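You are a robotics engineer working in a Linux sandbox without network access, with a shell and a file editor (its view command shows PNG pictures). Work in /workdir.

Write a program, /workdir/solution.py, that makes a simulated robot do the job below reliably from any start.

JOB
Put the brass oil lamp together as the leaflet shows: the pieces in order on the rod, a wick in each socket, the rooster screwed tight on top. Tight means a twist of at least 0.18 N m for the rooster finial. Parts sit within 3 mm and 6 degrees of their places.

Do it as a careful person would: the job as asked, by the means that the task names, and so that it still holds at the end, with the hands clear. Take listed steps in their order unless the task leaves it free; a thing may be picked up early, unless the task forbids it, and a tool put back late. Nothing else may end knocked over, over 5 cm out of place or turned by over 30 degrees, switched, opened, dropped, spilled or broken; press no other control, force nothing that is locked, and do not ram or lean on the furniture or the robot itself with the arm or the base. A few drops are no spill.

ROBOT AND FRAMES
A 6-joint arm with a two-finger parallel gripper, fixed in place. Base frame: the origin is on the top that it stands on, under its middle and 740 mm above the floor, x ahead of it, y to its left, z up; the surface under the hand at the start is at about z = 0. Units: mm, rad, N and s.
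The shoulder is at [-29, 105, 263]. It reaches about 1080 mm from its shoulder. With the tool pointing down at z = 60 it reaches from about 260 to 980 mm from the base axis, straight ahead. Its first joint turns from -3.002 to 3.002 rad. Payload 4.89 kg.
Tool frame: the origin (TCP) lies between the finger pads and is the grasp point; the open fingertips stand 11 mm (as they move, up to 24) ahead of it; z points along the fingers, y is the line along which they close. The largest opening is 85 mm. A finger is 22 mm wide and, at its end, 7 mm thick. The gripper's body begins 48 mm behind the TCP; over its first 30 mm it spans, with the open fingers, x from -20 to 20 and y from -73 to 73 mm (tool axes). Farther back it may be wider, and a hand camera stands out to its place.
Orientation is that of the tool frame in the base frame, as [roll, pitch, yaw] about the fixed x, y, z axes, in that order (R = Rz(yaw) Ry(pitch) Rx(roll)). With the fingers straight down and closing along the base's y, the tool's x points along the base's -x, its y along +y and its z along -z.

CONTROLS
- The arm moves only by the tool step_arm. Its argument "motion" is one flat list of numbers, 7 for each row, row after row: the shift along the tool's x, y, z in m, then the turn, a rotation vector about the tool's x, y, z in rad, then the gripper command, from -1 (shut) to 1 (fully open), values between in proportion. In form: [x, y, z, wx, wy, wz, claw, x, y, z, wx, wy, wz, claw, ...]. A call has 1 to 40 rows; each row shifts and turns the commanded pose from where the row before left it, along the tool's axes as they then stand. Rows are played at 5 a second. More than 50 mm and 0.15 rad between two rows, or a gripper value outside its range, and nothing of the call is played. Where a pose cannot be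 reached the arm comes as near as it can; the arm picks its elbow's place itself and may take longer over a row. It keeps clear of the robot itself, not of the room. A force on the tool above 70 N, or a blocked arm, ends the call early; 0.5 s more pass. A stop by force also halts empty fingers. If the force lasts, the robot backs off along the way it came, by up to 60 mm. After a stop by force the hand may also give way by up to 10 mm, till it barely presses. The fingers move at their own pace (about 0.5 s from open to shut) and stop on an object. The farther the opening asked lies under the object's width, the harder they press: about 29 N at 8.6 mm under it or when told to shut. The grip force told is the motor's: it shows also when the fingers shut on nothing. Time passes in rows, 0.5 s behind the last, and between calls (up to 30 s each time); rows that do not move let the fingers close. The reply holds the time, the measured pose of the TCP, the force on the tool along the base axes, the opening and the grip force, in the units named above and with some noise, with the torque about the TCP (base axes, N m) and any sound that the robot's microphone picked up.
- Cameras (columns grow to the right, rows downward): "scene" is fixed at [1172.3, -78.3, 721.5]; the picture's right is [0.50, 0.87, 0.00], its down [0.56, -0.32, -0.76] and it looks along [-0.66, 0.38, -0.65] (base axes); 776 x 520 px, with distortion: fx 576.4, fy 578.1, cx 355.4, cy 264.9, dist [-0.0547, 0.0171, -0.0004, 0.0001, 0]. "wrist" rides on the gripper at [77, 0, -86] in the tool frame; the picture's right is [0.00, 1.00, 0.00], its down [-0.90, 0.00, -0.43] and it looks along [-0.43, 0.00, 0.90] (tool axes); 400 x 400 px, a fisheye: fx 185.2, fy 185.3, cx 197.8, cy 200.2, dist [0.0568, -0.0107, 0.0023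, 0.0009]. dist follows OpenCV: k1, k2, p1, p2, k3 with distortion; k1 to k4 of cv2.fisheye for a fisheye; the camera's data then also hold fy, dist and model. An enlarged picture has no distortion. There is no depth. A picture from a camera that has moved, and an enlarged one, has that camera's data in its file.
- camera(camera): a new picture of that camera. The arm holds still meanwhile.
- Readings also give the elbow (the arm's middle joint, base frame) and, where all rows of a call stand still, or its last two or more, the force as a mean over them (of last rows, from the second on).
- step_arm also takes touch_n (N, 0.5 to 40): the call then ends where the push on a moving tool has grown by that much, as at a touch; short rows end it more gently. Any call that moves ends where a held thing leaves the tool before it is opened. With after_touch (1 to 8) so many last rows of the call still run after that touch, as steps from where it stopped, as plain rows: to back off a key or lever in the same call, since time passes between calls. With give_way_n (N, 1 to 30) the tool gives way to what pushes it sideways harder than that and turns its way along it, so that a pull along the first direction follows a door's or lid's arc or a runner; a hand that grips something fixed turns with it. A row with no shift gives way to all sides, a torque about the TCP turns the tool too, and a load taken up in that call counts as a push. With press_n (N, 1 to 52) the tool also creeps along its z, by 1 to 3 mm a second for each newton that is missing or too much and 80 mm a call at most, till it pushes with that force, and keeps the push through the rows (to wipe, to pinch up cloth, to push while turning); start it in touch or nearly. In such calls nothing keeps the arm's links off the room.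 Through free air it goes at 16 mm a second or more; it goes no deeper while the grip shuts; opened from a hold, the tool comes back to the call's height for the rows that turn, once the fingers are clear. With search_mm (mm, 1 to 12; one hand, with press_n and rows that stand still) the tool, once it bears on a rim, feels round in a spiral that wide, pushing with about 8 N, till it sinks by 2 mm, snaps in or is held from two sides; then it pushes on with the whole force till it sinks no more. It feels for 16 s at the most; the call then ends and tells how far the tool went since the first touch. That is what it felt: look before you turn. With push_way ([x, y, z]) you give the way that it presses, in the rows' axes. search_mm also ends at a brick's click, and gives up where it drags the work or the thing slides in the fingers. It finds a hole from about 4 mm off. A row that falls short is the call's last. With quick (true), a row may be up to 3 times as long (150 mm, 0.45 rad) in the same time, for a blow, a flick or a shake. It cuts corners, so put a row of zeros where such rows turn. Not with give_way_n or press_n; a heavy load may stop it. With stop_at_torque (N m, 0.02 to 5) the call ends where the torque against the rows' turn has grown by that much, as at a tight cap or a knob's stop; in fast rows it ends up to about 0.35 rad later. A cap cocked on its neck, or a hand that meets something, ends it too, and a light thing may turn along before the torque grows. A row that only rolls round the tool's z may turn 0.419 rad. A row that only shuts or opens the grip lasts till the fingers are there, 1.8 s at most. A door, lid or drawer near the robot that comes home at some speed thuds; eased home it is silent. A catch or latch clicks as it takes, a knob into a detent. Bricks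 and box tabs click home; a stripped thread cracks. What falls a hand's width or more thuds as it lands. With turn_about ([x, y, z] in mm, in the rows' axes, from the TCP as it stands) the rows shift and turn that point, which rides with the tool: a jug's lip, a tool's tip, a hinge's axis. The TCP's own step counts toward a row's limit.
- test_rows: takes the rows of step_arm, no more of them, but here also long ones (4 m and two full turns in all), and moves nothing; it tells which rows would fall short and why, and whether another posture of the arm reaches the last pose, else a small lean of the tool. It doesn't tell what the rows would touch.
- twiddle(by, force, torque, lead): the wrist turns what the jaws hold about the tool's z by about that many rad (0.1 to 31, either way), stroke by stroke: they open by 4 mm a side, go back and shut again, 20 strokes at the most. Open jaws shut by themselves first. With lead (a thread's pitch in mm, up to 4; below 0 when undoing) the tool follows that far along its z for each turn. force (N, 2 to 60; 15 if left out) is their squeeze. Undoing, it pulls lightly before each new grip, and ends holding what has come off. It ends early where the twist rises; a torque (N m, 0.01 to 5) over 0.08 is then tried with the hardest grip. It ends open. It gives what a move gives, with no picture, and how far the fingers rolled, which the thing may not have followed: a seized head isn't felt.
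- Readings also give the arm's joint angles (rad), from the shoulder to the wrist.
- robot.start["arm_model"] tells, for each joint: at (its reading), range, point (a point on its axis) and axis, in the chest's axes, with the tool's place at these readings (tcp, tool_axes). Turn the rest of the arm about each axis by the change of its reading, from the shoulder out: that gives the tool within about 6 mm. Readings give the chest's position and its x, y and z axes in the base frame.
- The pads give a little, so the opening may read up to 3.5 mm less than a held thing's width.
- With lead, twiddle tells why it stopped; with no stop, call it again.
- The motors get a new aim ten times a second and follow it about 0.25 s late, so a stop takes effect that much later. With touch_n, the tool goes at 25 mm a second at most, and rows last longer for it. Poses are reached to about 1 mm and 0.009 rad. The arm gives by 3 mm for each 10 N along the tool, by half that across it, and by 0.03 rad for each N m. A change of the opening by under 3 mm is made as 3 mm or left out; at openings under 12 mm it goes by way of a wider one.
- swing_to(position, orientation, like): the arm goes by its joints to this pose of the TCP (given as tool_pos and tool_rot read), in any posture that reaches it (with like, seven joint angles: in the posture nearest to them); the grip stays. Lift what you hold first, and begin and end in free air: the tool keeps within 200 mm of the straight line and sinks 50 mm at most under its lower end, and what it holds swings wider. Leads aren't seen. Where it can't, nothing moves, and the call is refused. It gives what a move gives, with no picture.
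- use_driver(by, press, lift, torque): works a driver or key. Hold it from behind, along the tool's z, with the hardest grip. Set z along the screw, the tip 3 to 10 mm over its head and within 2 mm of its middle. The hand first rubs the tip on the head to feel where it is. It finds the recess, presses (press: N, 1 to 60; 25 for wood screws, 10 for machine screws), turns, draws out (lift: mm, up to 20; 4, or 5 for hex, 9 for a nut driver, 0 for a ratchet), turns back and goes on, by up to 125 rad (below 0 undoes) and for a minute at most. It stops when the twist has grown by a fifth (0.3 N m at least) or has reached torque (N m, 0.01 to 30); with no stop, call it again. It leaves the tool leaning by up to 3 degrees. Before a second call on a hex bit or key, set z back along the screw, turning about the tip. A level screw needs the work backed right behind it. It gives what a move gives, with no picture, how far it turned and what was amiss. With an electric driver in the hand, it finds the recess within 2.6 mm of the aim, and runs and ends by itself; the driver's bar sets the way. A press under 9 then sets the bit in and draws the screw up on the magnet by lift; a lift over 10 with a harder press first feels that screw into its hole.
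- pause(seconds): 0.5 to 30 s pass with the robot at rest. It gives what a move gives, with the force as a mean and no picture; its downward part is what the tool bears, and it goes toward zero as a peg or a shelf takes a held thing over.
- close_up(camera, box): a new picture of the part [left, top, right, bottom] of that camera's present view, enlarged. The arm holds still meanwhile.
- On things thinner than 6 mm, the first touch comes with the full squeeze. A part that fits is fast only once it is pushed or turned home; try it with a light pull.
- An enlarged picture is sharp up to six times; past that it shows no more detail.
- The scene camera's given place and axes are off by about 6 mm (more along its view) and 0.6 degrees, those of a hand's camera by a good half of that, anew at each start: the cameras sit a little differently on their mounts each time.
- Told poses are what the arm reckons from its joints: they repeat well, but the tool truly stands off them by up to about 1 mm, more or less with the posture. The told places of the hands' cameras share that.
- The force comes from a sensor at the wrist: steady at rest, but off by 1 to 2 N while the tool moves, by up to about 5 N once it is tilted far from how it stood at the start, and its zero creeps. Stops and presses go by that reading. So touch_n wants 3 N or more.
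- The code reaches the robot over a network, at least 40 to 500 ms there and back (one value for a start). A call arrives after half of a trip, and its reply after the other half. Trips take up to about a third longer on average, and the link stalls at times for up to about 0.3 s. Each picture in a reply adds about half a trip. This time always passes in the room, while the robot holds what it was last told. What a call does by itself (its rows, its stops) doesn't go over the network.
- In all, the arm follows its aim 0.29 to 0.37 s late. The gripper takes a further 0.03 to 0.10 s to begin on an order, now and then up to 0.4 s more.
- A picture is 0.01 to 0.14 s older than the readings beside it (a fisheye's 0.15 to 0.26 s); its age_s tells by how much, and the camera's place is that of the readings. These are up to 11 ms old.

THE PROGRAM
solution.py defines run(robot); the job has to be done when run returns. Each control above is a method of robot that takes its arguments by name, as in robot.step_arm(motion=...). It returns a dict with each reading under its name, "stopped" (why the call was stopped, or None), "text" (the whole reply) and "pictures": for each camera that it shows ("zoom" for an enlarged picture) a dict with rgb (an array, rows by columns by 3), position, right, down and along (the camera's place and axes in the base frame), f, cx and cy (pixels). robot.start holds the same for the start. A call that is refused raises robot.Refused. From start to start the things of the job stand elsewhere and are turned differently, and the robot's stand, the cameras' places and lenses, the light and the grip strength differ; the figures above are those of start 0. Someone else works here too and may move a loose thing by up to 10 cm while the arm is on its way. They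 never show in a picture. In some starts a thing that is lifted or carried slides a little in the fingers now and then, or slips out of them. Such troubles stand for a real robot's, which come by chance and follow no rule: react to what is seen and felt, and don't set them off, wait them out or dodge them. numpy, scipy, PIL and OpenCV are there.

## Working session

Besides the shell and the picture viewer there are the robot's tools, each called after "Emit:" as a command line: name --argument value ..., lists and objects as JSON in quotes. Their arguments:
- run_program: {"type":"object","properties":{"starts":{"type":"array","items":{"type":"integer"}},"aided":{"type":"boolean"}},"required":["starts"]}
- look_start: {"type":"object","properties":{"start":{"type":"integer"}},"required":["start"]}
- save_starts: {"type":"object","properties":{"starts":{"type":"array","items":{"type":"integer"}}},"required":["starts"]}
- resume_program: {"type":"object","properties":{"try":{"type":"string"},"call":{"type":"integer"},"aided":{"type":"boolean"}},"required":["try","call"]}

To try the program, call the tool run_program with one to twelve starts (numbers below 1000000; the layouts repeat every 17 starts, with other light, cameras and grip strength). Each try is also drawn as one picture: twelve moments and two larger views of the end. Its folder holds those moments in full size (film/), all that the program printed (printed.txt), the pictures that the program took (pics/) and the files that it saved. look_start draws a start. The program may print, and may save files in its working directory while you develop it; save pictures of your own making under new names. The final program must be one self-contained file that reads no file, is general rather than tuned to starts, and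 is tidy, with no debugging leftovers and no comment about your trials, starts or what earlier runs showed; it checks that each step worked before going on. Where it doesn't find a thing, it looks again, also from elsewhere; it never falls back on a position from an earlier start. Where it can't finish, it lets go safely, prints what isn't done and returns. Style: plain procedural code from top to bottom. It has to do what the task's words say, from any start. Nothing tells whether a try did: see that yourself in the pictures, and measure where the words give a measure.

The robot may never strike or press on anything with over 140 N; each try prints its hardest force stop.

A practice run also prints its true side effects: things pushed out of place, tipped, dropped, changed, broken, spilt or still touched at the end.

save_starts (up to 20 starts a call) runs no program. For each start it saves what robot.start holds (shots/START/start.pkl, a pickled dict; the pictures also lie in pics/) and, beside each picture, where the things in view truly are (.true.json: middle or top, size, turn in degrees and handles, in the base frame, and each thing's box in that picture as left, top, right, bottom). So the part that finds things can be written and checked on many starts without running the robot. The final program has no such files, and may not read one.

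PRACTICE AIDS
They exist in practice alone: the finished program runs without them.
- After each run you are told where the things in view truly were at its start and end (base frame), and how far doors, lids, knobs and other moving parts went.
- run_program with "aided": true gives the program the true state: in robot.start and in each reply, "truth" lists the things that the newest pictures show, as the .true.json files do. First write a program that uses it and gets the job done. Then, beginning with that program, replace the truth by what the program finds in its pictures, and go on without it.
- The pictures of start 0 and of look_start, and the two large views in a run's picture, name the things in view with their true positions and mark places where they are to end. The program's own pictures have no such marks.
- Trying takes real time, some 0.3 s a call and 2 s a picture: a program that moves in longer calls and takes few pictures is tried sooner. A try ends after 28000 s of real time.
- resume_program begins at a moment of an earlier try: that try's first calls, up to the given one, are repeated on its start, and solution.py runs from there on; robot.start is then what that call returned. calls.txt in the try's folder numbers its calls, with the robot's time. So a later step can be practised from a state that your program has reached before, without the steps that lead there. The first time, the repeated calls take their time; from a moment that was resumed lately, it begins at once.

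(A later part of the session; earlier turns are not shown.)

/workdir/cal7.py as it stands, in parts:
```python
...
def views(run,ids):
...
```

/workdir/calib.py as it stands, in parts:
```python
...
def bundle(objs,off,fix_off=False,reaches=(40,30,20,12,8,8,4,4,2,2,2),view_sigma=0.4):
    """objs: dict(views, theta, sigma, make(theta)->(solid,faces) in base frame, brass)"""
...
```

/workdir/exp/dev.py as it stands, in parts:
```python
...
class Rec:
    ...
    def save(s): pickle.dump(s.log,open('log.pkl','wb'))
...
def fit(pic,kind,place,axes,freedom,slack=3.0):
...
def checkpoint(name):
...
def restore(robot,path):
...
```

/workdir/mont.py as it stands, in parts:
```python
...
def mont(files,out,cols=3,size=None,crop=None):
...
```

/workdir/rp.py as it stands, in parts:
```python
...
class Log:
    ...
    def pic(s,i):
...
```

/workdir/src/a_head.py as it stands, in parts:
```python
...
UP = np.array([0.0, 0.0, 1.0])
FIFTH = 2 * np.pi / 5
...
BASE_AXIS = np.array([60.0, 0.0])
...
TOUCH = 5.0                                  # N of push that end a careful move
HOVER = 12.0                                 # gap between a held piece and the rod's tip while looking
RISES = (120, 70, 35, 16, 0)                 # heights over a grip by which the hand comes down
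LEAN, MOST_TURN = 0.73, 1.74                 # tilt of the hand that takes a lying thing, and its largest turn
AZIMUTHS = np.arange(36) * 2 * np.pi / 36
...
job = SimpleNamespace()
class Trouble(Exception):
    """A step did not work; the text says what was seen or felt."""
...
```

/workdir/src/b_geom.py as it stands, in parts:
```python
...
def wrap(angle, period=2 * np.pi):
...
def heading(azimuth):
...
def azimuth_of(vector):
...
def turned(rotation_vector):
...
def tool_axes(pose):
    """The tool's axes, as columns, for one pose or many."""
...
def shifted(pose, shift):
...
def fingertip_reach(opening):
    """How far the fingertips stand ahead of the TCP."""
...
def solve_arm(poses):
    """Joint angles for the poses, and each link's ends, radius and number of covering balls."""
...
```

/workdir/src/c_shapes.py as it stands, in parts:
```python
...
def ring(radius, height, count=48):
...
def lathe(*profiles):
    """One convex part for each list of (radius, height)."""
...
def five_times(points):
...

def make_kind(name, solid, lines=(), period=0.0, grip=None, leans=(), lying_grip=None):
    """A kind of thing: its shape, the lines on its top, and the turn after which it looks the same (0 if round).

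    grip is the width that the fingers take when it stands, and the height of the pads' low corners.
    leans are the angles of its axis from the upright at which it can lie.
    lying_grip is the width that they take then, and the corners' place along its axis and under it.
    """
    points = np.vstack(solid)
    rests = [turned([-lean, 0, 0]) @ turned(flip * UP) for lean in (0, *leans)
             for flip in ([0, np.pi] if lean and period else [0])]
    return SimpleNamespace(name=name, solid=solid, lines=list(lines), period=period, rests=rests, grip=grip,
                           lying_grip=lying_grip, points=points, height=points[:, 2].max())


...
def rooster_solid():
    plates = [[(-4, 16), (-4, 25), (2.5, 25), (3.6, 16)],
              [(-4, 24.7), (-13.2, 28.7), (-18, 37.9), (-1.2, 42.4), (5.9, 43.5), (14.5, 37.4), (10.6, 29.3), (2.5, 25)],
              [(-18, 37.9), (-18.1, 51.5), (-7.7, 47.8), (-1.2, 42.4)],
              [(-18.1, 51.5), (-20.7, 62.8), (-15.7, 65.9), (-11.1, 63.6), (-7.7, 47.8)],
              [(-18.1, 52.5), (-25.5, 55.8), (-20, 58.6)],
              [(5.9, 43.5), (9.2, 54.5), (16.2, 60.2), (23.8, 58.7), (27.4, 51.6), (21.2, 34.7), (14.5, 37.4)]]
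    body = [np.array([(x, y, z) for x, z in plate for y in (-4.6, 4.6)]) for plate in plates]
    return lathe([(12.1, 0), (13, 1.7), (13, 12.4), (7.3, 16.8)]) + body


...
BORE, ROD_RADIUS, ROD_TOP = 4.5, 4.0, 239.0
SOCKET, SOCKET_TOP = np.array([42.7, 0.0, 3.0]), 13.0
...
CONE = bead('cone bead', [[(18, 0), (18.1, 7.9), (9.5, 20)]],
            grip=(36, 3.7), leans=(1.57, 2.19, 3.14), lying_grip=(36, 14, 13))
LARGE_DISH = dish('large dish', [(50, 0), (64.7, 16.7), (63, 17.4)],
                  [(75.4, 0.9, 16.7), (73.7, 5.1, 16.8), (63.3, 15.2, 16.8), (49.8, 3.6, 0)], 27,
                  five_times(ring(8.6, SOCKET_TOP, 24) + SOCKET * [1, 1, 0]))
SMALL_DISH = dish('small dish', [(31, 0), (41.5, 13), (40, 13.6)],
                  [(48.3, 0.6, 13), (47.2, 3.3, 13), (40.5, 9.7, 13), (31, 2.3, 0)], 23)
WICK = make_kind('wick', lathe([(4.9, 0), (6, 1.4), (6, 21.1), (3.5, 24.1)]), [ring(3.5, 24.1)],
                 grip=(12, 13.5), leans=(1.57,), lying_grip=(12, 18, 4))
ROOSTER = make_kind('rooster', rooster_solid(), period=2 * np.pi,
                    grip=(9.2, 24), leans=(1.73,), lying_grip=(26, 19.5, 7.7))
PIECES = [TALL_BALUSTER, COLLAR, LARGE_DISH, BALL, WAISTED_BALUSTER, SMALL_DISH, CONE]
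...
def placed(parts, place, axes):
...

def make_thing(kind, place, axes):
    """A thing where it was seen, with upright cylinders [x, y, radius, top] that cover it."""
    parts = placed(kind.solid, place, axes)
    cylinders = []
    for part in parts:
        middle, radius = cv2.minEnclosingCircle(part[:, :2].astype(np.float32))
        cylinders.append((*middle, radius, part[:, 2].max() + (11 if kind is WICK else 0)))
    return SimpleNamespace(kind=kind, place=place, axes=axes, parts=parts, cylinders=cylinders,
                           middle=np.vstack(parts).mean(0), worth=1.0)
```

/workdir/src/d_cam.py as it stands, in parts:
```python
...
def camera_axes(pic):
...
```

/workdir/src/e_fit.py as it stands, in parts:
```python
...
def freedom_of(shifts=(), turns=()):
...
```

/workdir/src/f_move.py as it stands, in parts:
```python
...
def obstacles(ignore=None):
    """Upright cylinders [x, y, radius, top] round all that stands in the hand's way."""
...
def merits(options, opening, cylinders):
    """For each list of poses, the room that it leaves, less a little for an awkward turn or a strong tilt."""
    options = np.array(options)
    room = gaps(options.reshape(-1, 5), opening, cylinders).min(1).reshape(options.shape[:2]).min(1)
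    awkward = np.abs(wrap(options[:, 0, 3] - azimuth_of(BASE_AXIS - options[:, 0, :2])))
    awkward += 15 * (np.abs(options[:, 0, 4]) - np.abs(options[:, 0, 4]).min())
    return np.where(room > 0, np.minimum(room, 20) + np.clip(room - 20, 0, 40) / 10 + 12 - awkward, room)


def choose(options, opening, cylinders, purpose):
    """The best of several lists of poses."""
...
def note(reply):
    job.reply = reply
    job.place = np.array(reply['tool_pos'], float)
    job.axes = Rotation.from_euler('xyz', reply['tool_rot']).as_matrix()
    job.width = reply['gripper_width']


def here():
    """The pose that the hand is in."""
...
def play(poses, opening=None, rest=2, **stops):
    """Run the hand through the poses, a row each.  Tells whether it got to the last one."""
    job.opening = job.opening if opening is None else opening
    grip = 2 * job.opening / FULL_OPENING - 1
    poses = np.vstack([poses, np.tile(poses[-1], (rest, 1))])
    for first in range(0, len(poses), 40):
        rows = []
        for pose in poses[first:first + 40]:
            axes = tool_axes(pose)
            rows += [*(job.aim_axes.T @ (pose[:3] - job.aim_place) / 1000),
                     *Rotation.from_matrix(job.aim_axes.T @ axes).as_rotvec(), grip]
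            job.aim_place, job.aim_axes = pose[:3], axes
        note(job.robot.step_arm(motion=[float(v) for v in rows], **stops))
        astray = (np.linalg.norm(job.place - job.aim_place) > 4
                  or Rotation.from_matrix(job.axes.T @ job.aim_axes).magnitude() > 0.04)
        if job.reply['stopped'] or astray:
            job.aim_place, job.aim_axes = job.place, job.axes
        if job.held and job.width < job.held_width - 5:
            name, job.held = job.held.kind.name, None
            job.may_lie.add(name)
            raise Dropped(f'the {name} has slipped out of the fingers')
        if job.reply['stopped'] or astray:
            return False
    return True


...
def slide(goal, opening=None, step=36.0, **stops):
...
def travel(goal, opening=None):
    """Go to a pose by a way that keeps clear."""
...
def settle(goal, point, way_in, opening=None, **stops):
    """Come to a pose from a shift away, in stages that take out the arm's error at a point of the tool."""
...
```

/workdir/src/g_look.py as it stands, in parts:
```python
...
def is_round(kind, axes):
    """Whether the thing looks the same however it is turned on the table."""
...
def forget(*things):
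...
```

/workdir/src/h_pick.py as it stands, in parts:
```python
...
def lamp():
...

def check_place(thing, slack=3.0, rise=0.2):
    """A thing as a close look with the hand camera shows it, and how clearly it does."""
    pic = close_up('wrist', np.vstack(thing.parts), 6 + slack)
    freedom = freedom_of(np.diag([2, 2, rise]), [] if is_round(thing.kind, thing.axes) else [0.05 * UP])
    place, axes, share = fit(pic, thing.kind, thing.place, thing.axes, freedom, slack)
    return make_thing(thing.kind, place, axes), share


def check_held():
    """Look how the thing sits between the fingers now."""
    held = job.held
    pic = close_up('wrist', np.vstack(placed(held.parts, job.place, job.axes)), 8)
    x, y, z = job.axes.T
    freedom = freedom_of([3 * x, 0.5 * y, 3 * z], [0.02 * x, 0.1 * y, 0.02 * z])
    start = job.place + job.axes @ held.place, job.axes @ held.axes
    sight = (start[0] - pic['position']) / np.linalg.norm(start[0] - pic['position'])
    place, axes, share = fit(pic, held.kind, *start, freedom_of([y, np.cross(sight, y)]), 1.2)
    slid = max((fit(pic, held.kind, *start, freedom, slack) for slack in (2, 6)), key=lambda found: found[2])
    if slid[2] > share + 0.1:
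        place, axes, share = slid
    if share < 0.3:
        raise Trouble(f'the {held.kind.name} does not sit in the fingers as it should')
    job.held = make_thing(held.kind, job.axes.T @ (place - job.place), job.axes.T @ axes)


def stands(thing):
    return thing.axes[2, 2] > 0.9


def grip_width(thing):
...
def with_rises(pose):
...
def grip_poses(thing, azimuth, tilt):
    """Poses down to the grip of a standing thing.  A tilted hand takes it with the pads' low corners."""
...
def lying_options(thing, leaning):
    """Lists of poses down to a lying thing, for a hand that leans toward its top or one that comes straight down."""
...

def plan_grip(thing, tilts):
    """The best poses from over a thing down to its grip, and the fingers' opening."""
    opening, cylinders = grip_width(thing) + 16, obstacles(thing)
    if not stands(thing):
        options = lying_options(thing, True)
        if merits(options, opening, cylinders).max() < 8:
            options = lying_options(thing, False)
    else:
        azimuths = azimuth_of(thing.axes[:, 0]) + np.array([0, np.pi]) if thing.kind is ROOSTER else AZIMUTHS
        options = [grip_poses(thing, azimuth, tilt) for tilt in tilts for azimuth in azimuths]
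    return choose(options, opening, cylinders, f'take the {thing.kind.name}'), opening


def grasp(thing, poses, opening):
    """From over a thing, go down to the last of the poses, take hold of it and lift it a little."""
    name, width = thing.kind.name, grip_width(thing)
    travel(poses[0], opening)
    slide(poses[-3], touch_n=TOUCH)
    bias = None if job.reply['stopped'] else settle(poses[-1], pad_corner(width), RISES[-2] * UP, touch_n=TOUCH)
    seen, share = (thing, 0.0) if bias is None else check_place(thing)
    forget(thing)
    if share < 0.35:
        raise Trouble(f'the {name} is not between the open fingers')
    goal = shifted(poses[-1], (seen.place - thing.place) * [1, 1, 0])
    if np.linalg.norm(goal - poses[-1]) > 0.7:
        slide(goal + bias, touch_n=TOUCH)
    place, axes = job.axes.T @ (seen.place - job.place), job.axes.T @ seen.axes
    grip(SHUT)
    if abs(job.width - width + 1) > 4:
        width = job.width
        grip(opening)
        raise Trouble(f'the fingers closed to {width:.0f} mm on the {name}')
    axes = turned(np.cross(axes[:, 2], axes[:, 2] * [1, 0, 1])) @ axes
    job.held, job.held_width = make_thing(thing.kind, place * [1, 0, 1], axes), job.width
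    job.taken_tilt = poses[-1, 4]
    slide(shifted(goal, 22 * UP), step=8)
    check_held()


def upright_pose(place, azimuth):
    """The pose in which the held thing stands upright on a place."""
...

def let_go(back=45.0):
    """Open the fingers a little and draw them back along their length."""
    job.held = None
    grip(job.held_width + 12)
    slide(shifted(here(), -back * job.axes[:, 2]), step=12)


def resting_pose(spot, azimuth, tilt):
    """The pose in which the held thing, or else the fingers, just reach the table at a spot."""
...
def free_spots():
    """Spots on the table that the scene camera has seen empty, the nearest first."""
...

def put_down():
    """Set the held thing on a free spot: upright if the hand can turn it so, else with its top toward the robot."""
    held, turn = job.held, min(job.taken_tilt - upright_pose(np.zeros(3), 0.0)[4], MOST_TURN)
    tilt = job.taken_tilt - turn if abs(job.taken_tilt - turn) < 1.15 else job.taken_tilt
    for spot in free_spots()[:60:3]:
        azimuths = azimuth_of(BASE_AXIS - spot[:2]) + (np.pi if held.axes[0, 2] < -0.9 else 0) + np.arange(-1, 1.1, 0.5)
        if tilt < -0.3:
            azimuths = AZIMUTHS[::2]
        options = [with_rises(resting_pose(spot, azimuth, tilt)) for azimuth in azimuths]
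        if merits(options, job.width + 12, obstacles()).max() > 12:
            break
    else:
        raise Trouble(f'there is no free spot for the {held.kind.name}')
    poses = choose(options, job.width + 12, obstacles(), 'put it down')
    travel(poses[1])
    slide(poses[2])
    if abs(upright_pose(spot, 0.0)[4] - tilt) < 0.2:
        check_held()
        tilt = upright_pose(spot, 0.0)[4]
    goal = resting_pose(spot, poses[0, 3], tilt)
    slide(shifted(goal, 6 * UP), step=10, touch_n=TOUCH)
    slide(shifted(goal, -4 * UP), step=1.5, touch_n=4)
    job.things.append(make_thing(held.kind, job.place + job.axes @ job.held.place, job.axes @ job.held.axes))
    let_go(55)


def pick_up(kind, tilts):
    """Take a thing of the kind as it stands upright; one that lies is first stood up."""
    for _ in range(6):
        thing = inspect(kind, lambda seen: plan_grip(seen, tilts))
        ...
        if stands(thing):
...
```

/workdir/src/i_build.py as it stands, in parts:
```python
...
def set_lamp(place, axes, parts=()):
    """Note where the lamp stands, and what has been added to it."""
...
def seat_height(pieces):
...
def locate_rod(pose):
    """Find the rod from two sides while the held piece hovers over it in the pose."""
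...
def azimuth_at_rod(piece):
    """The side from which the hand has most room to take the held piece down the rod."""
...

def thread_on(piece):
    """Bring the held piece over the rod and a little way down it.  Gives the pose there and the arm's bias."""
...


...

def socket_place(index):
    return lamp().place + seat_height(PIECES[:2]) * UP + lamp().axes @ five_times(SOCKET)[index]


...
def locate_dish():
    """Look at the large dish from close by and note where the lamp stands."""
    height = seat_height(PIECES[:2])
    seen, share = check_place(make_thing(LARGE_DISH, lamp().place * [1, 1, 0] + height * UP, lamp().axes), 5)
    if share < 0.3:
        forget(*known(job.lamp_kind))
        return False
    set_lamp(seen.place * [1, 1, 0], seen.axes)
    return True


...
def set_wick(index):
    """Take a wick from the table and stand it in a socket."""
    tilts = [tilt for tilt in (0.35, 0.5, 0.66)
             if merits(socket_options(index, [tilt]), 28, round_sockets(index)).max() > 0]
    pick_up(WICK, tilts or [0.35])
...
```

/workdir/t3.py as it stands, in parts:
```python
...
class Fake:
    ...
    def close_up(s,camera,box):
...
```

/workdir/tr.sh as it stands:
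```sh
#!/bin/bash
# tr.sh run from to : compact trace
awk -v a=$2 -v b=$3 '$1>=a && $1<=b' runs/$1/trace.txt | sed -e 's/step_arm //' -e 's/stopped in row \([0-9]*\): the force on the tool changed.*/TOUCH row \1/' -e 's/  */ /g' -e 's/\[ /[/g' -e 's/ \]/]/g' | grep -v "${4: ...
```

```bash
cd /workdir; python - <<'E'
from rp import *
g=Log('015_start16'); o=g.L[227][2]; print(o['text'][:900]); print(g.L[226][2]['joint angles'], solve_arm(np.array([[457.8,639.1,23.8,np.pi,-1.0]]))[0])
print([ (j['range']) for j in pickle.load(open('shots/16/start.pkl','rb'))['arm_model']['joints']] if 'joints' in pickle.load(open('shots/16/start.pkl','rb'))['arm_model'] else pickle.load(open('shots/16/start.pkl','rb'))['arm_model'])
ids=[i for i,(n,k,o) in enumerate(g.L) if n=='close_up' and 59<i<142]; print(ids)
d='runs/015_start16/'
im=g.pic(ids[0])['rgb'][::-1,::-1,::-1]
mont([im,d+'fit_0068_3.jpg',d+'fit_0072_1.2.jpg',d+'fit_0141_3.jpg',d+'fit_0171_3.jpg',d+'fit_0239_1.2.jpg'],'v/a.png',3,(480,480))
E
```

```text
time_s: 872.8
tool_pos: [474.9, 637.8, 35.0]
tool_rot: [-3.142, -1.012, 3.137]
contact_force: [-1.6, -0.2, -0.6]
wrist_torque: [0.07, -0.02, 0.06]
gripper_width: 38.4
finger_force: 0.0
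joint angles: [0.648, 1.583, 0.0, 0.028, 0.707, 1.03, 0.384]
elbow: [394.9, 261.9, 257.7]
out of reach, approached as far as the arm can: row 3 (row 3: joint 3 at its end (1 is at the shoulder); short by 12.0 mm and 0.0 rad)
joints allow a turn about the tool's z of: [2.618, -3.316]
chest position: [0.1, 0.0, 263.0]
chest axes: [[1.0, 0.0, 0.0], [0.0, 1.0, 0.0], [0.0, 0.0, 1.0]]
[0.66, 1.459, 0.0, 0.318, 0.874, 1.019, 0.393] [[0.66 1.44 0.35 0.9  1.03 0.4 ]]
{'at': [1.59575, 0.21747, 0.0, 1.82422, 2.04169, 1.57097, 1.59575], 'range': [[-2.96706, 2.96706], [-1.65806, 1.95477], [0.0, 0.0], [0.03491, 2.86234], [-1.15192, 4.76475], [-2.96706, 2.96706], [-3.05433, 3.05433]], 'point': [[60.0, 0.0, 0.0], [-78.0, -3.4, 0.0], [-78.0, -3.4, 0.0], [50.7, 91.5, 415.0], [42.0, 440.7, 237.2], [-85.0, 437.5, 237.2], [-87.4, 537.5, 137.2]], 'axis': [[0.0, 0.0, 1.0], [-0.9997, -0.025, 0.0], [0.0, 0.0, 0.0], [-0.9997, -0.025, 0.0], [0.9997, 0.025, 0.0], [0.025, -0.9997, -0.0001], [0.0002, 0.0001, -1.0]], 'slides': [False, False, False, False, False, False, False], 'tcp': [-87.4, 537.5, -4.8], 'tool_axes': [[-1.0, -0.0001, -0.0002], [-0.0001, 1.0, 0.0001], [0.0002, 0.0001, -1.0]]}
[61, 68, 72, 74, 76, 78, 79, 87, 89, 91, 92, 100, 102, 104, 105, 113, 115, 117, 118, 126, 128, 130, 131, 141]
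```

View /workdir/v/a.png

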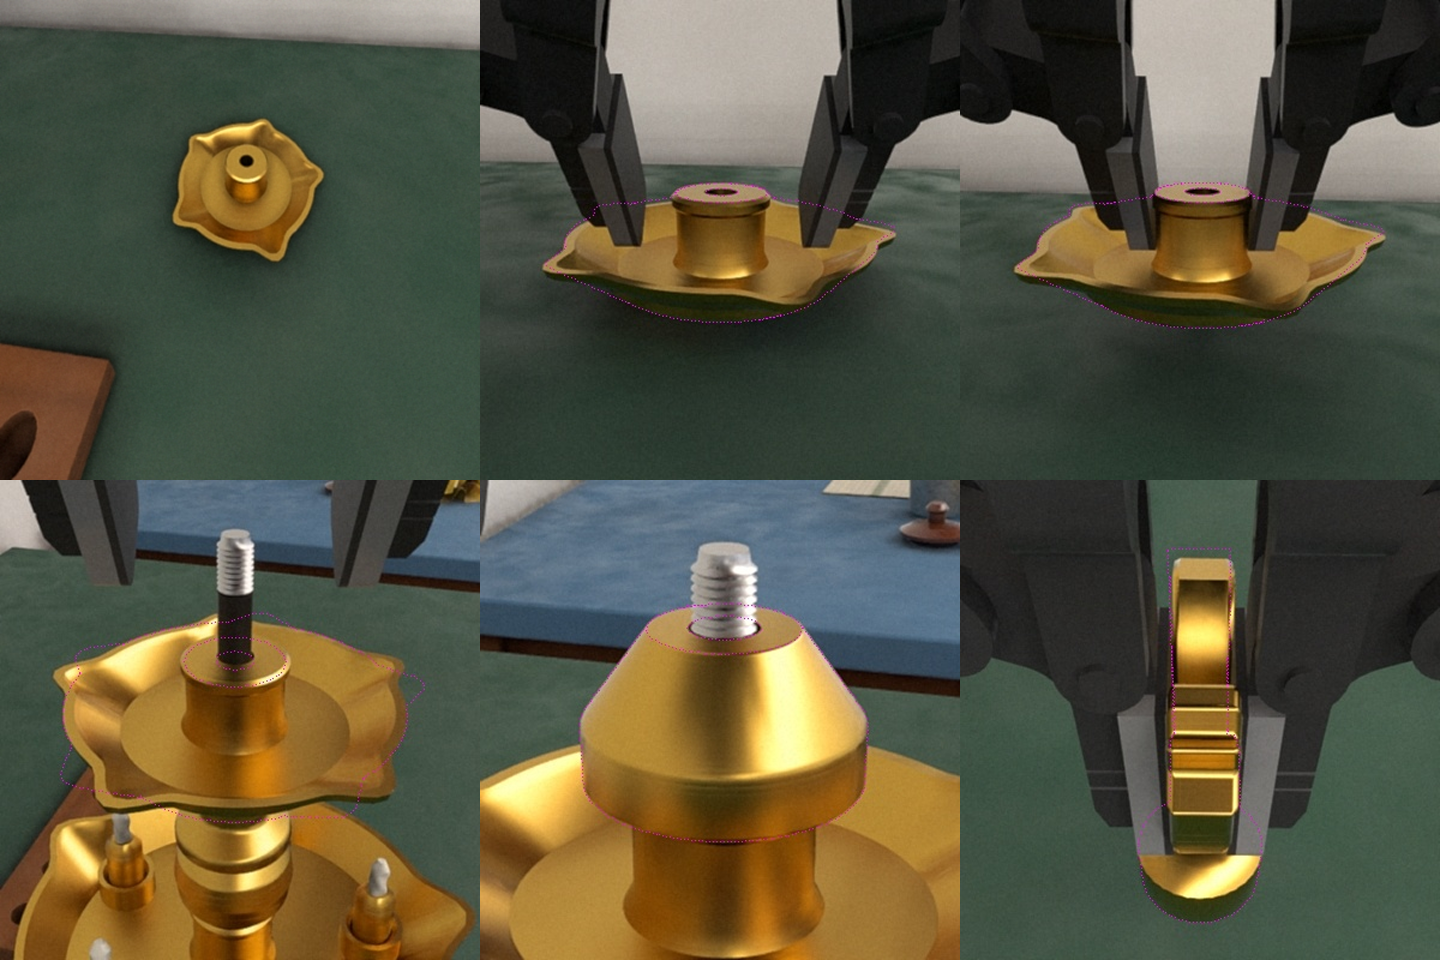

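```bash
cd /workdir; ./tr.sh 015_start16 60 132 | grep 'rec\|check_held' | awk '$1==61||$1==100||$1==126||$1==131' | cut -c1-150; cat > cal8.py <<'E'
from cal7 import *
def dish_model(t):
    x,y,yaw,z,rb,rr,h,dr,dh,a,b,c,d,e,f,g,rt=t; R=turned(yaw*UP); P=np.array([x,y,z])
    sp=np.array([(a,b,h),(c,d,h+.1),(e,f,h+.1),(rb-.2,g,0)]); sp=np.vstack([sp,sp*[1,-1,1]])
    solid=[np.vstack([ring(rb,0),ring(rr,h),ring(rr-dr,h+dh)])]+lathe([(12.5,3),(13,22)])+lathe([(13,22),(rt,23)])+five_times(sp)
    return [P+s@R.T for s in solid],[P+ring(rt,23),P+ring(4.5,23)]
shape=[26,41.5,13,1.5,.6,48.3,.6,47.2,3.3,40.5,9.7,2.3,12.1]
V=views('015_start16',[61,68])
o=dict(views=V,theta=[253,919.5,float(sys.argv[1])/57.3,0]+shape,sigma=[3,3,.2,.01,4,2,2,.3,.3,2,.3,2,1,2,2,.5,1],make=dish_model)
r=bundle([o],off,True,reaches=(16,12,8,8,6,4,4,3,2,2,2),view_sigma=0.2); t=o['fit']; print(t,t[2]*57.3,r[1],r[3])
ims=r[2]
best=None
for yaw in (50,57,64,71):
    o=dict(views=views('015_start16',[141]),theta=np.r_[229.8,579.6,yaw/57.3,186,t[4:]],sigma=[2,2,.2,1]+[1e-3]*13,make=dish_model)
    r=bundle([o],off,True,reaches=(16,12,8,8,6,4,4,3,2,2,2),view_sigma=0.01); print(o['fit'][:4],o['fit'][2]*57.3,r[3])
    if best is None or r[3][0]>best[3][0]: best=r
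mont([ims[0][::-1,::-1][60:260,100:300]]+[i[::-1,::-1] for i in ims[1:]+best[2]],'v/a.png',3,(520,520))
E
python cal8.py 50
```

```text
61 rec wrist small dish [253.8 918.5 11.9] 0.88
100 fit check_held<thread_on small dish [227.96 578.38 281.04] d [0.13 -0.27 -0.42] turn [0. 0. 0.] share 0.25
100 fit check_held<thread_on small dish [228.02 579.07 280.81] d [0.19 0.43 -0.66] turn [-0.5 0.2 -0.] share 0.3
100 fit check_held<thread_on small dish [227.71 578.25 279.25] d [-0.12 -0.4 -2.22] turn [0.3 -1. 0.9] share 0.56
126 fit check_held<thread_on small dish [228.54 580.13 281.16] d [-0.06 0.22 0.36] turn [0. 0. 0.] share 0.29
126 fit check_held<thread_on small dish [228.77 580.52 280.78] d [0.16 0.61 -0.02] turn [3.4 -1.8 0.7] share 0.58
126 fit check_held<thread_on small dish [228.73 580.4 280.81] d [0.13 0.49 0.02] turn [3.3 -1.9 0.7] share 0.57
131 fit check_held<thread_on small dish [201.85 595.95 250.51] d [-0.05 0.03 -0.] turn [0. 0. 0.] share 0.54
131 fit check_held<thread_on small dish [201.87 596.27 250.42] d [-0.02 0.35 -0.09] turn [0.4 0.3 -0.2] share 0.58
131 fit check_held<thread_on small dish [201.78 595.99 250.49] d [-0.12 0.07 -0.02] turn [0.1 0.2 0.1] share 0.56Traceback (most recent call last):
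  File "/workdir/cal8.py", line 8, in <module>
    V=views('015_start16',[61,68])
  File "/workdir/cal7.py", line 6, in views
    w=L[0][2]['pictures']['wrist']; R0=Rotation.from_euler('xyz',L[0][2]['tool_rot']).as_matrix(); A=R0.T@camera_axes(w)
      ~~~~~~~~~~~~~~~~~~~^^^^^^^^^
KeyError: 'wrist'
```

View /workdir/v/a.png

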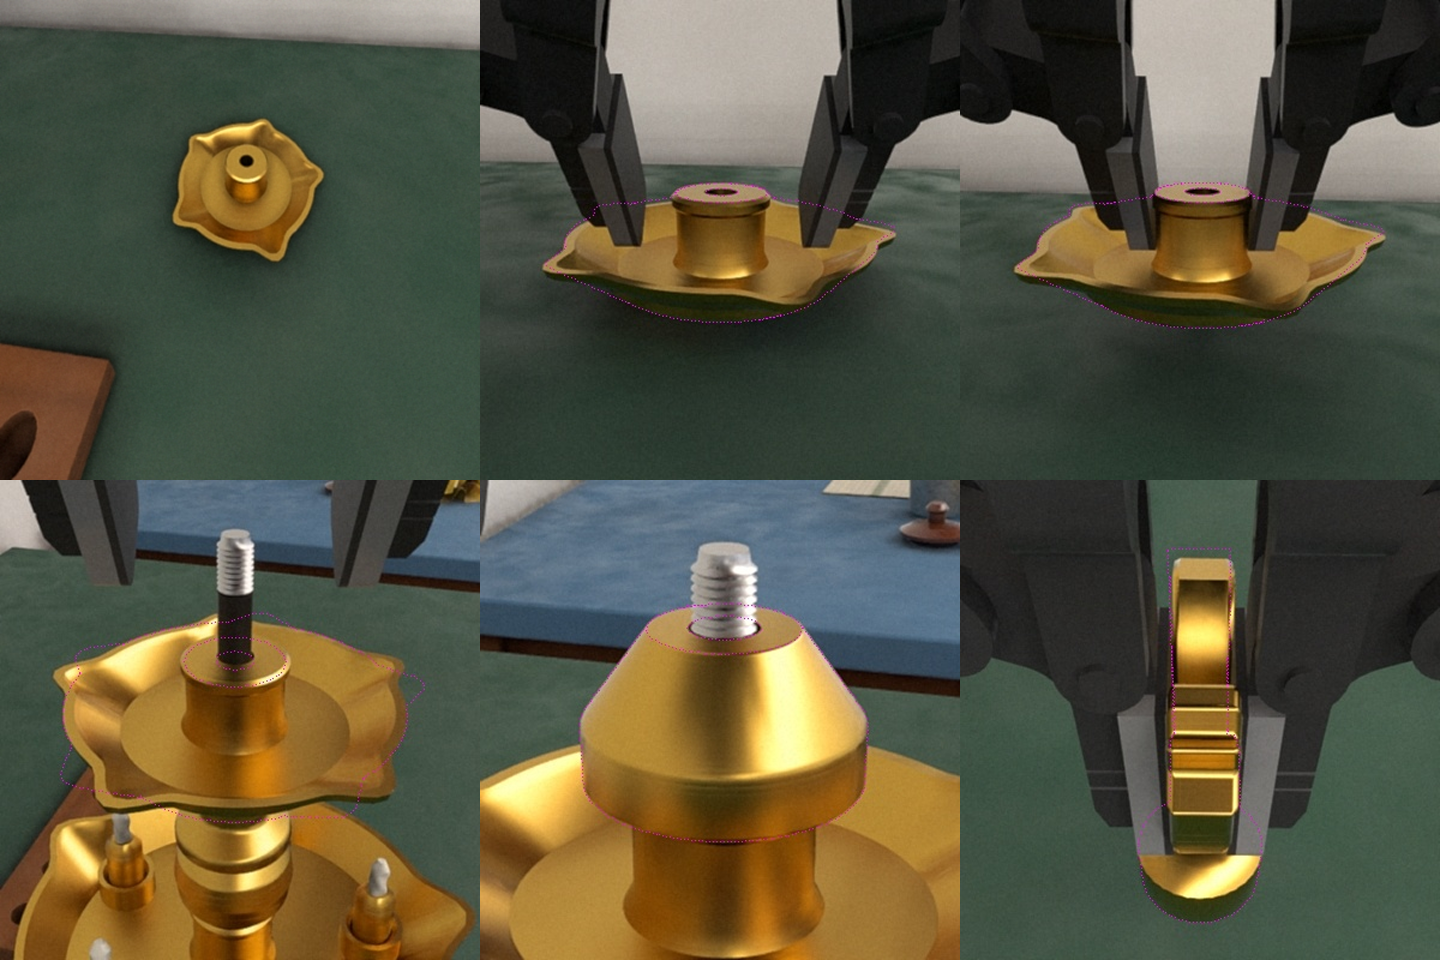

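```bash
cd /workdir; python - <<'E'
s=open('cal7.py').read()
s=s.replace("w=L[0][2]['pictures']['wrist']; R0=Rotation.from_euler('xyz',L[0][2]['tool_rot']).as_matrix(); A=R0.T@camera_axes(w)","A=pickle.load(open(sorted(glob.glob(f'runs/{run}/ck_*'))[0],'rb'))[0]['told_axes']")
open('cal7.py','w').write(s)
E
python cal8.py 50
```

```text
[253.53 918.85   0.88   0.    30.17  41.33  11.85   1.52   0.54  48.     0.61  46.96   3.28  40.56   9.76   2.32  12.06] 50.32916640501335 [[-0.08  0.06  0.05]
 [ 0.07 -0.06 -0.26]] [0.98 0.85]
[229.8  579.42   1.09 185.87] 62.25880154410867 [0.69]
[229.93 579.6    1.1  185.77] 63.28649877805096 [0.78]
[229.93 579.6    1.1  185.77] 63.295906833395975 [0.78]
[229.93 579.6    1.1  185.77] 63.297524369700355 [0.78]
```

View /workdir/v/a.png

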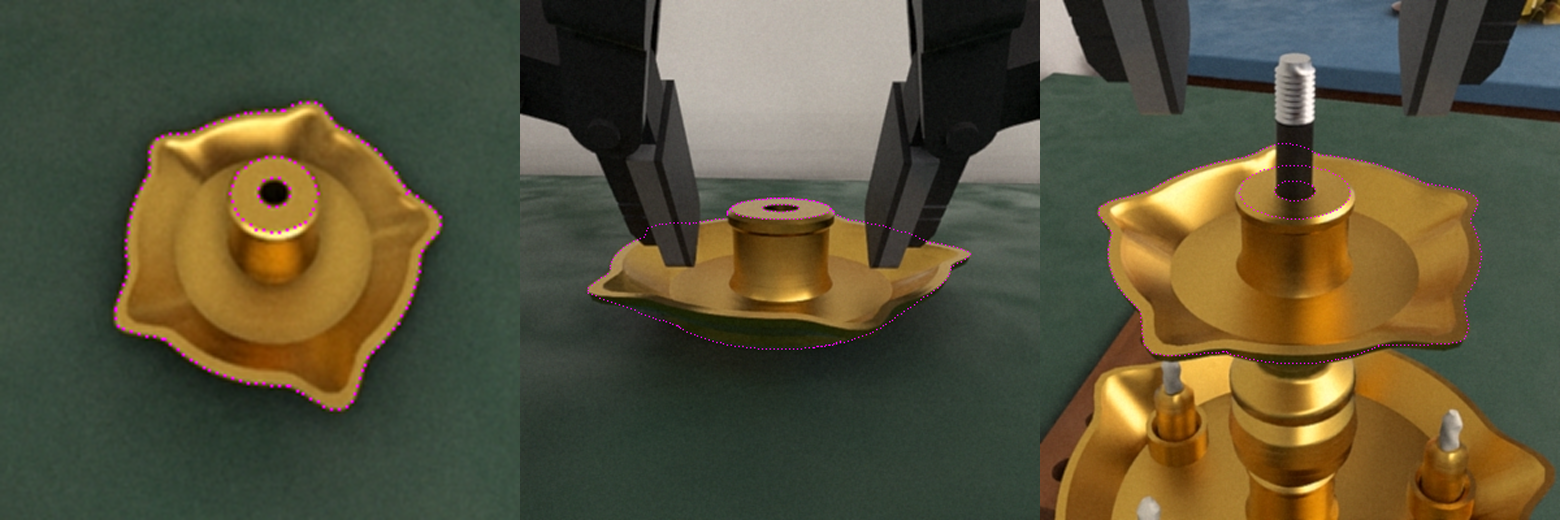

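```bash
cd /workdir; python - <<'E'
from rp import *
for ck in ('0059','0141'):
    d=pickle.load(open(f'runs/015_start16/ck_{ck}.pkl','rb'))[0]; print(d['lamp_yaw']*57.3,[(t.kind.name,azimuth_of(t.axes[:,0])*57.3,t.place) for t in d['things']])
g=Log('015_start16')
for i in (70,73,136,138): note(g.L[i][2]); print(i,here()[3:]*57.3)
E
./tr.sh 015_start16 72 79 | grep -v step | cut -c1-160
```

```text
43.871391328440396 [('small dish', np.float64(53.347973972909784), array([247.07, 920.66,  -0.37])), ('rooster', np.float64(-3.990134695726838), array([356.24, 734.92,  14.82])), ('cone bead', np.float64(0.0), array([174.91, 300.38,  -0.11])), ('lamp', np.float64(43.871391328440396), array([229.44, 579.86,   0.  ]))]
43.871391328440396 [('rooster', np.float64(-3.990134695726838), array([356.24, 734.92,  14.82])), ('cone bead', np.float64(0.0), array([174.91, 300.38,  -0.11])), ('lamp', np.float64(43.871391328440396), array([230.06, 579.85,   0.  ]))]
70 [-39.84  37.99]
73 [240.19  37.76]
136 [239.27  34.09]
138 [239.24  34.09]
72 fit check_held<grasp small dish [252.01 920.85 22.22] d [0.08 -0.05 -0.24] turn [0. 0. 0.] share 0.6
72 fit check_held<grasp small dish [252.92 920.57 22.32] d [0.99 -0.33 -0.14] turn [-0. -0.8 -0.6] share 0.65
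72 fit check_held<grasp small dish [252.94 919.94 22.09] d [1.01 -0.96 -0.37] turn [-1.5 -0.9 -1.] share 0.48
73 travel<thread_on t 594.8 n 19 [226.4 575.2 313.2] err [0.5 1.5 0.5] F [-0.8 -1. -0.4] T [-0.02 -0.02 0.02] w 24.8 
74 fit check_held<thread_on small dish [229.9 581.32 281.19] d [0.07 -0.05 -0.03] turn [0. 0. 0.] share 0.6
74 fit check_held<thread_on small dish [229.88 581.35 281.19] d [0.06 -0.03 -0.02] turn [0. -0. 0.2] share 0.59
74 fit check_held<thread_on small dish [229.87 581.23 281.2] d [0.05 -0.15 -0.01] turn [-0.1 -0. 0.1] share 0.59
75 locate_rod<thread_on t 597.3 n 5 [253.2 558.4 282.9] err [-0.2 0.7 0.2] F [-0.9 -0.8 -0.1] T [-0.03 -0.03 -0.02] w 24.8 
77 locate_rod<thread_on t 600.1 n 6 [198.1 590.6 282.9] err [-0. 0.8 0.2] F [-0.9 -1. -0.4] T [0.04 -0.03 0.] w 24.8 
79 fit check_held<thread_on small dish [202.01 597.33 251.03] d [-0.03 0. -0.03] turn [0. 0. 0.] share 0.61
79 fit check_held<thread_on small dish [201.96 596.65 251.1] d [-0.08 -0.68 0.04] turn [-0.7 -0.2 -0.3] share 0.66
79 fit check_held<thread_on small dish [201.96 596.63 251.1] d [-0.08 -0.7 0.04] turn [-0.7 -0.2 -0.3] share 0.65
```

```bash
cd /workdir; python - <<'E'
p='src/c_shapes.py'; s=open(p).read()
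s=s.replace("""[(31, 0), (41.5, 13), (40, 13.6)],
                  [(48.3, 0.6, 13), (47.2, 3.3, 13), (40.5, 9.7, 13), (31, 2.3, 0)], 23)""","""[(30.2, 0), (41.3, 11.9), (39.8, 12.4)],
                  [(48, 0.6, 11.9), (47, 3.3, 12), (40.6, 9.8, 12), (30, 2.3, 0)], 23)""")
s=s.replace("for y in (-4.6, 4.6)","for y in (-4.9, 4.9)").replace("grip=(9.2, 24),","grip=(10, 24), tilts=(0.0,),")
s=s.replace("grip=None, leans=(), lying_grip=None):","grip=None, tilts=(0.66, 0.75), leans=(), lying_grip=None):")
s=s.replace("""the height of the pads' low corners.
""","""the height of the pads' low corners.
    tilts are those of the hand then; a strong tilt lets the rod pass beside the hand.
""").replace("""                           lying_grip=lying_grip,""","""                           tilts=tilts, lying_grip=lying_grip,""")
s=s.replace("grip=(12, 13.5), leans","grip=(12, 13.5), tilts=(0.35, 0.5, 0.66), leans")
open(p,'w').write(s)

p='src/f_move.py'; s=open(p).read()
s=s.replace('''    options = np.array(options)
    room =''','''    options = np.array(options)
    drawn_back = options[:, -1].copy()
    drawn_back[:, :3] -= BACK_OFF * tool_axes(drawn_back)[:, :, 2]
    options = np.hstack([options, drawn_back[:, None]])
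    room =''')
s=s.replace('''        astray = (np.linalg.norm(job.place - job.aim_place) > 4
                  or Rotation.from_matrix(job.axes.T @ job.aim_axes).magnitude() > 0.04)
        if job.reply['stopped'] or astray:
            job.aim_place, job.aim_axes = job.place, job.axes
''','''        errors = [Rotation.from_matrix(job.axes.T @ axes).magnitude() for axes in tool_axes(poses[first:first + 40])]
        astray = np.linalg.norm(job.place - job.aim_place) > 9 or errors[-1] > 0.06
        if job.reply['stopped'] or astray:
            on_line = "row's line" in (job.reply['stopped'] or '') and errors[-1] < 0.02
            job.aim_place, job.aim_axes = job.place, job.aim_axes if on_line else job.axes
''').replace('''        errors = [Rotation.from_matrix(job.axes.T @ axes).magnitude() for axes in tool_axes(poses[first:first + 40])]
''','''        error = Rotation.from_matrix(job.axes.T @ job.aim_axes).magnitude()
''').replace("errors[-1]","error")
s=s.replace('''    job.width = reply['gripper_width']
''','''    job.width = reply['gripper_width']
    job.force = np.array(reply.get('mean force', reply['contact_force']), float)
''')
open(p,'w').write(s)
p='src/a_head.py'; s=open(p).read()
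s=s.replace("LEAN, MOST","""BACK_OFF = 45.0                              # way that the opened fingers draw back along their length
LEAN, MOST""")
open(p,'w').write(s)

p='src/h_pick.py'; s=open(p).read()
a=s.index('def check_place'); b=s.index('def stands')
s=s[:a]+'''def spun(kind, axes):
    """The axes, and for a dish also those of its other turns round its bore."""
    return [axes @ turned(share * FIFTH * UP) for share in ((0, -0.2, 0.2, -0.4, 0.4) if kind.period == FIFTH else (0,))]


def check_place(thing, slack=3.0, rise=0.2):
    """A thing as a close look with the hand camera shows it; its worth tells how clearly it does."""
    pic = close_up('wrist', np.vstack(thing.parts), 6 + slack)
    freedom = freedom_of(np.diag([2, 2, rise]), [] if is_round(thing.kind, thing.axes) else [0.1 * UP])
    place, axes, share = max((fit(pic, thing.kind, thing.place, axes, freedom, slack)
                              for axes in spun(thing.kind, thing.axes)), key=lambda found: found[2])
    return make_thing(thing.kind, place, axes, share)


def check_held():
    """Look how the thing sits between the fingers now.  It counts as shifted only if that fits clearly better."""
    held = job.held
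    pic = close_up('wrist', np.vstack(placed(held.parts, job.place, job.axes)), 8)
    x, y, z = job.axes.T
    place, axes = job.place + job.axes @ held.place, job.axes @ held.axes
    sight = (place - pic['position']) / np.linalg.norm(place - pic['position'])
    best = fit(pic, held.kind, place, axes, freedom_of([y, np.cross(sight, y)]), 1.2)
    freedom = freedom_of([3 * x, 0.5 * y, 3 * z], [0.02 * x, 0.1 * y, 0.02 * z, 0.1 * axes[:, 2]])
    starts = [(place, axes, 2)] + [(place, other, 6) for other in spun(held.kind, axes)]
    if best[2] < 0.5:
        pads = job.place + (fingertip_reach(job.width) - 8) * z
        swings = [turned(angle * y) for angle in (-0.4, -0.2, 0.2, 0.4)]
        starts += [(pads + swing @ (place - pads), swing @ axes, 4) for swing in swings]
        starts += [(place - drop * UP, axes, 4) for drop in (4, 8, 12)]
    slid = max((fit(pic, held.kind, *start, freedom, slack) for *start, slack in starts), key=lambda found: found[2])
    place, axes, share = slid if slid[2] > best[2] + 0.1 else best
    if share < 0.3:
        raise Trouble(f'the {held.kind.name} does not sit in the fingers as it should')
    job.held = make_thing(held.kind, job.axes.T @ (place - job.place), job.axes.T @ axes)


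'''+s[b:]
s=s.replace('''    seen, share = (thing, 0.0) if bias is None else check_place(thing)
    forget(thing)
    if share < 0.35:
        raise''','''    seen = None if bias is None else check_place(thing)
    forget(thing)
    if seen is None or seen.worth < 0.35:
        raise''')
a=s.index('def plan_grip'); b=s.index('def grasp(')
s=s[:a]+'''def grip_options(thing, tilts):
    """Lists of poses down to a grip from which the thing can be held upright."""
    if not stands(thing):
        return lying_options(thing, True)
    azimuths = azimuth_of(thing.axes[:, 0]) + np.array([0, np.pi]) if thing.kind is ROOSTER else AZIMUTHS
    return [grip_poses(thing, azimuth, tilt) for tilt in tilts for azimuth in azimuths]


def plan_grip(thing, tilts):
    """The best poses from over a thing down to its grip, and the fingers' opening."""
    opening, cylinders, options = grip_width(thing) + 16, obstacles(thing), grip_options(thing, tilts)
    if not stands(thing) and merits(options, opening, cylinders).max() < 10:
        options = lying_options(thing, False)
    return choose(options, opening, cylinders, f'take the {thing.kind.name}'), opening


'''+s[b:]
s=s.replace("def let_go(back=45.0):","def let_go():").replace("-back * job.axes","-BACK_OFF * job.axes")
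a=s.index('def put_down'); b=s.index('def pick_up')
s=s[:a]+'''def held_at(pose):
    """The held thing as it would be with the hand in a pose."""
    axes = tool_axes(pose)
    return make_thing(job.held.kind, pose[:3] + axes @ job.held.place, axes @ job.held.axes)


def plan_put_down(tilt):
    """A free spot and the poses down to it, such that the hand has room to take the thing again."""
    opening, cylinders = job.width + 16, obstacles()
    for spot in free_spots()[:90:3]:
        options = [with_rises(resting_pose(spot, azimuth, tilt)) for azimuth in AZIMUTHS[::2]]
        merit = merits(options, opening, cylinders)
        for k in np.argsort(-merit)[:(merit > 22).sum()]:
            thing = held_at(options[k][-1])
            if merits(grip_options(thing, thing.kind.tilts[:1]), opening, cylinders).max() > 22:
                return spot, options[k]
    raise Trouble(f'there is no free spot for the {job.held.kind.name}')


def put_down():
    """Set the held thing on the table: upright, or as nearly so as the hand can turn it, or else as it lay."""
    tilt = max(upright_pose(np.zeros(3), 0.0)[4], job.taken_tilt - MOST_TURN)
    if job.taken_tilt == 0 and abs(tilt) > 0.9:
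        tilt = 0.0
    spot, poses = plan_put_down(tilt)
    travel(poses[1])
    slide(poses[2])
    if stands(held_at(poses[2])) and job.held.worth:
        check_held()
        tilt = np.clip(upright_pose(spot, 0.0)[4], -1.15, 0.85)
    goal = resting_pose(spot, poses[0][3], tilt)
    slide(shifted(goal, 12 * UP), step=10, touch_n=TOUCH)
    slide(shifted(goal, -12 * UP), step=1.5, touch_n=4)
    job.things.append(held_at(here()))
    let_go()


'''+s[b:]
s=s.replace("""    if share < 0.3:
        raise Trouble(f'the {held.kind.name} does not sit""","""    if share < 0.3:
        held.worth = 0.0
        raise Trouble(f'the {held.kind.name} does not sit""")
open(p,'w').write(s)
p='src/c_shapes.py'; s=open(p).read()
s=s.replace("def make_thing(kind, place, axes):","def make_thing(kind, place, axes, worth=1.0):").replace("mean(0), worth=1.0)","mean(0), worth=worth)")
s=s.replace('''"""A thing where it was seen, with upright cylinders [x, y, radius, top] that cover it."""''','''"""A thing where it was seen, how surely, and upright cylinders [x, y, radius, top] that cover it."""''')
open(p,'w').write(s)

p='src/i_build.py'; s=open(p).read()
a=s.index('def thread_on'); b=s.index('def socket_place')
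s=s[:a]+'''def on_rod(height, azimuth):
    """The pose in which the held thing has its base at a height on the rod's axis."""
    return upright_pose(lamp().place * [1, 1, 0] + height * UP, azimuth)


def thread_on(piece):
    """Bring the held piece over the rod and a little way down it.  Gives the arm's bias there."""
    for attempt in range(6):
        azimuth = azimuth_at_rod(piece)
        travel(on_rod(ROD_TOP + HOVER + 30, azimuth))
        check_held()
        if not locate_rod(on_rod(ROD_TOP + HOVER, azimuth)):
            slide(shifted(here(), 30 * UP))
            continue
        check_held()
        offset = (0, 0, 1.8, -1.8, 3.5, -3.5)[attempt] * heading(azimuth)
        bias = settle(shifted(on_rod(ROD_TOP + 3, azimuth), offset), job.held.place, 16 * UP, touch_n=TOUCH)
        if bias is not None:
            free, bias = job.force, shifted(bias, offset)
            for push in (TOUCH, 2 * TOUCH):
                if slide(on_rod(ROD_TOP - 11, azimuth) + bias, step=2.5, touch_n=push):
                    return azimuth, shifted(bias, 0.2 * (job.force - free) * [1, 1, 0])
                if held_at(here()).place[2] > ROD_TOP - 3:
                    break
                bias = shifted(bias, 0.3 * (job.force - free) * [1, 1, 0])
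        slide(shifted(here(), 20 * UP), step=8)
    raise Trouble(f'the {piece.name} does not go over the rod')


def lower(piece, azimuth, bias):
    """Take the held piece down the rod till it rests on the others, and let it go."""
    seat = seat_height(PIECES[:PIECES.index(piece)])
    if held_at(here()).place[2] > seat + 8:
        slide(on_rod(seat + 6, azimuth) + bias, step=5, touch_n=15)
    slide(on_rod(seat - 2, azimuth) + bias, step=1.5, touch_n=TOUCH)
    let_go()


def seen_on_rod(piece):
    """The piece as the hand camera shows it in its place on the rod, or None."""
    seat = seat_height(PIECES[:PIECES.index(piece)])
    seen = check_place(make_thing(piece, lamp().place * [1, 1, 0] + seat * UP, lamp().axes), rise=2)
    return seen if seen.worth > 0.35 and abs(seen.place[2] - seat) < 2.5 else None


def mount(piece):
    """Take a piece from the table and set it down on the others on the rod."""
    pick_up(piece, piece.tilts)
    lower(piece, *thread_on(piece))
    seen = seen_on_rod(piece)
    if seen is None:
        raise Trouble(f'the {piece.name} is not seen in its place on the rod')
    seat = seat_height(job.mounted)
    job.mounted.append(piece)
    parts, axes = placed(piece.solid, seat * UP, np.eye(3)), lamp().axes
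    if piece is LARGE_DISH:
        parts, axes = parts + five_times(WICK.points + SOCKET + seat * UP), seen.axes
    set_lamp(seen.place * [1, 1, 0], axes, parts)
    job.loose_kinds.remove(piece)


def line_up_spouts():
    """Turn the small dish on the rod till its spouts lie over those of the large one."""
    for _ in range(4):
        seen = seen_on_rod(SMALL_DISH) if locate_dish() else None
        if seen is None:
            raise Trouble('the dishes are not seen on the rod')
        error = wrap(azimuth_of(seen.axes[:, 0]) - job.lamp_yaw, FIFTH)
        if abs(error) < 0.04:
            return
        azimuth = here()[3]
        grasp(seen, grip_poses(seen, azimuth, SMALL_DISH.tilts[0]), grip_width(seen) + 16)
        error = wrap(azimuth_of(held_at(here()).axes[:, 0]) - job.lamp_yaw, FIFTH)
        slide(on_rod(seen.place[2] + 22, azimuth - error))
        lower(SMALL_DISH, azimuth - error, np.zeros(5))
    raise Trouble('the spouts of the dishes do not line up')


'''+s[b:]
s=s.replace('''    seen, share = check_place(make_thing(LARGE_DISH, lamp().place * [1, 1, 0] + height * UP, lamp().axes), 5)
    if share < 0.3:''','''    seen = check_place(make_thing(LARGE_DISH, lamp().place * [1, 1, 0] + height * UP, lamp().axes), 5)
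    if seen.worth < 0.3:''')
s=s.replace('''    set_lamp(seen.place * [1, 1, 0], seen.axes)
    return True''','''    set_lamp(seen.place * [1, 1, 0], turned((job.lamp_yaw + wrap(azimuth_of(seen.axes[:, 0]) - job.lamp_yaw, FIFTH)) * UP))
    return True''')
s=s.replace("for tilt in (0.35, 0.5, 0.66)\n             if","for tilt in WICK.tilts if")
open(p,'w').write(s)
E
cat > exp/r3.py <<'E'
def turn_hand(pose,angle,step,**stops):
    n=int(abs(angle)/step)+1; goal=pose+[0,0,0,angle,0]
    ok=play(np.linspace(pose,goal,n+1)[1:],rest=2,**stops); return goal,ok
def run(robot):
    robot=Rec(robot)
    try:
        restore(robot,'/workdir/runs/015_start16/ck_0239.pkl'); job.force=np.zeros(3)
        bearing=azimuth_of(lamp().place[:2]-BASE_AXIS); az=bearing+np.pi+2.2
        hover=on_rod(ROD_TOP+HOVER,az); hover[4]=0
        travel(shifted(hover,30*UP)); check_held()
        for side in (-1,1):
            slide(shifted(hover,32*side*tool_axes(hover)[:,1]),step=16)
            s=check_place(make_thing(CONE,lamp().place+209*UP,np.eye(3)))
            locate_dish()
        set_lamp(s.place*[1,1,0],lamp().axes)
        mouth=on_rod(ROD_TOP+3,az); bias=settle(mouth,job.held.place,16*UP,touch_n=TOUCH); print(bias,held_at(here()).place)
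        slide(shifted(mouth,-12*UP)+bias,step=1,touch_n=4); print('touch',held_at(here()).place,job.force)
        checkpoint('touch')
        pose=np.r_[job.aim_place,(mouth+bias)[3:]]
        for k in range(3):
            pose,ok=turn_hand(pose,-1.5,0.14,press_n=4,stop_at_torque=0.15); print(k,ok,job.place,job.force,job.reply['wrist_torque'],job.reply['text'].split('elbow')[1][20:260])
        play([shifted(pose,2*UP)],rest=3); print('pull',job.place,job.force)
        play([pose],rest=3)
    except Trouble as e: print('TROUBLE',e)
    finally: robot.save()
E
./build.sh exp/dev.py exp/r3.py; python -c "import solution"
```

```text
1418 solution.py
```

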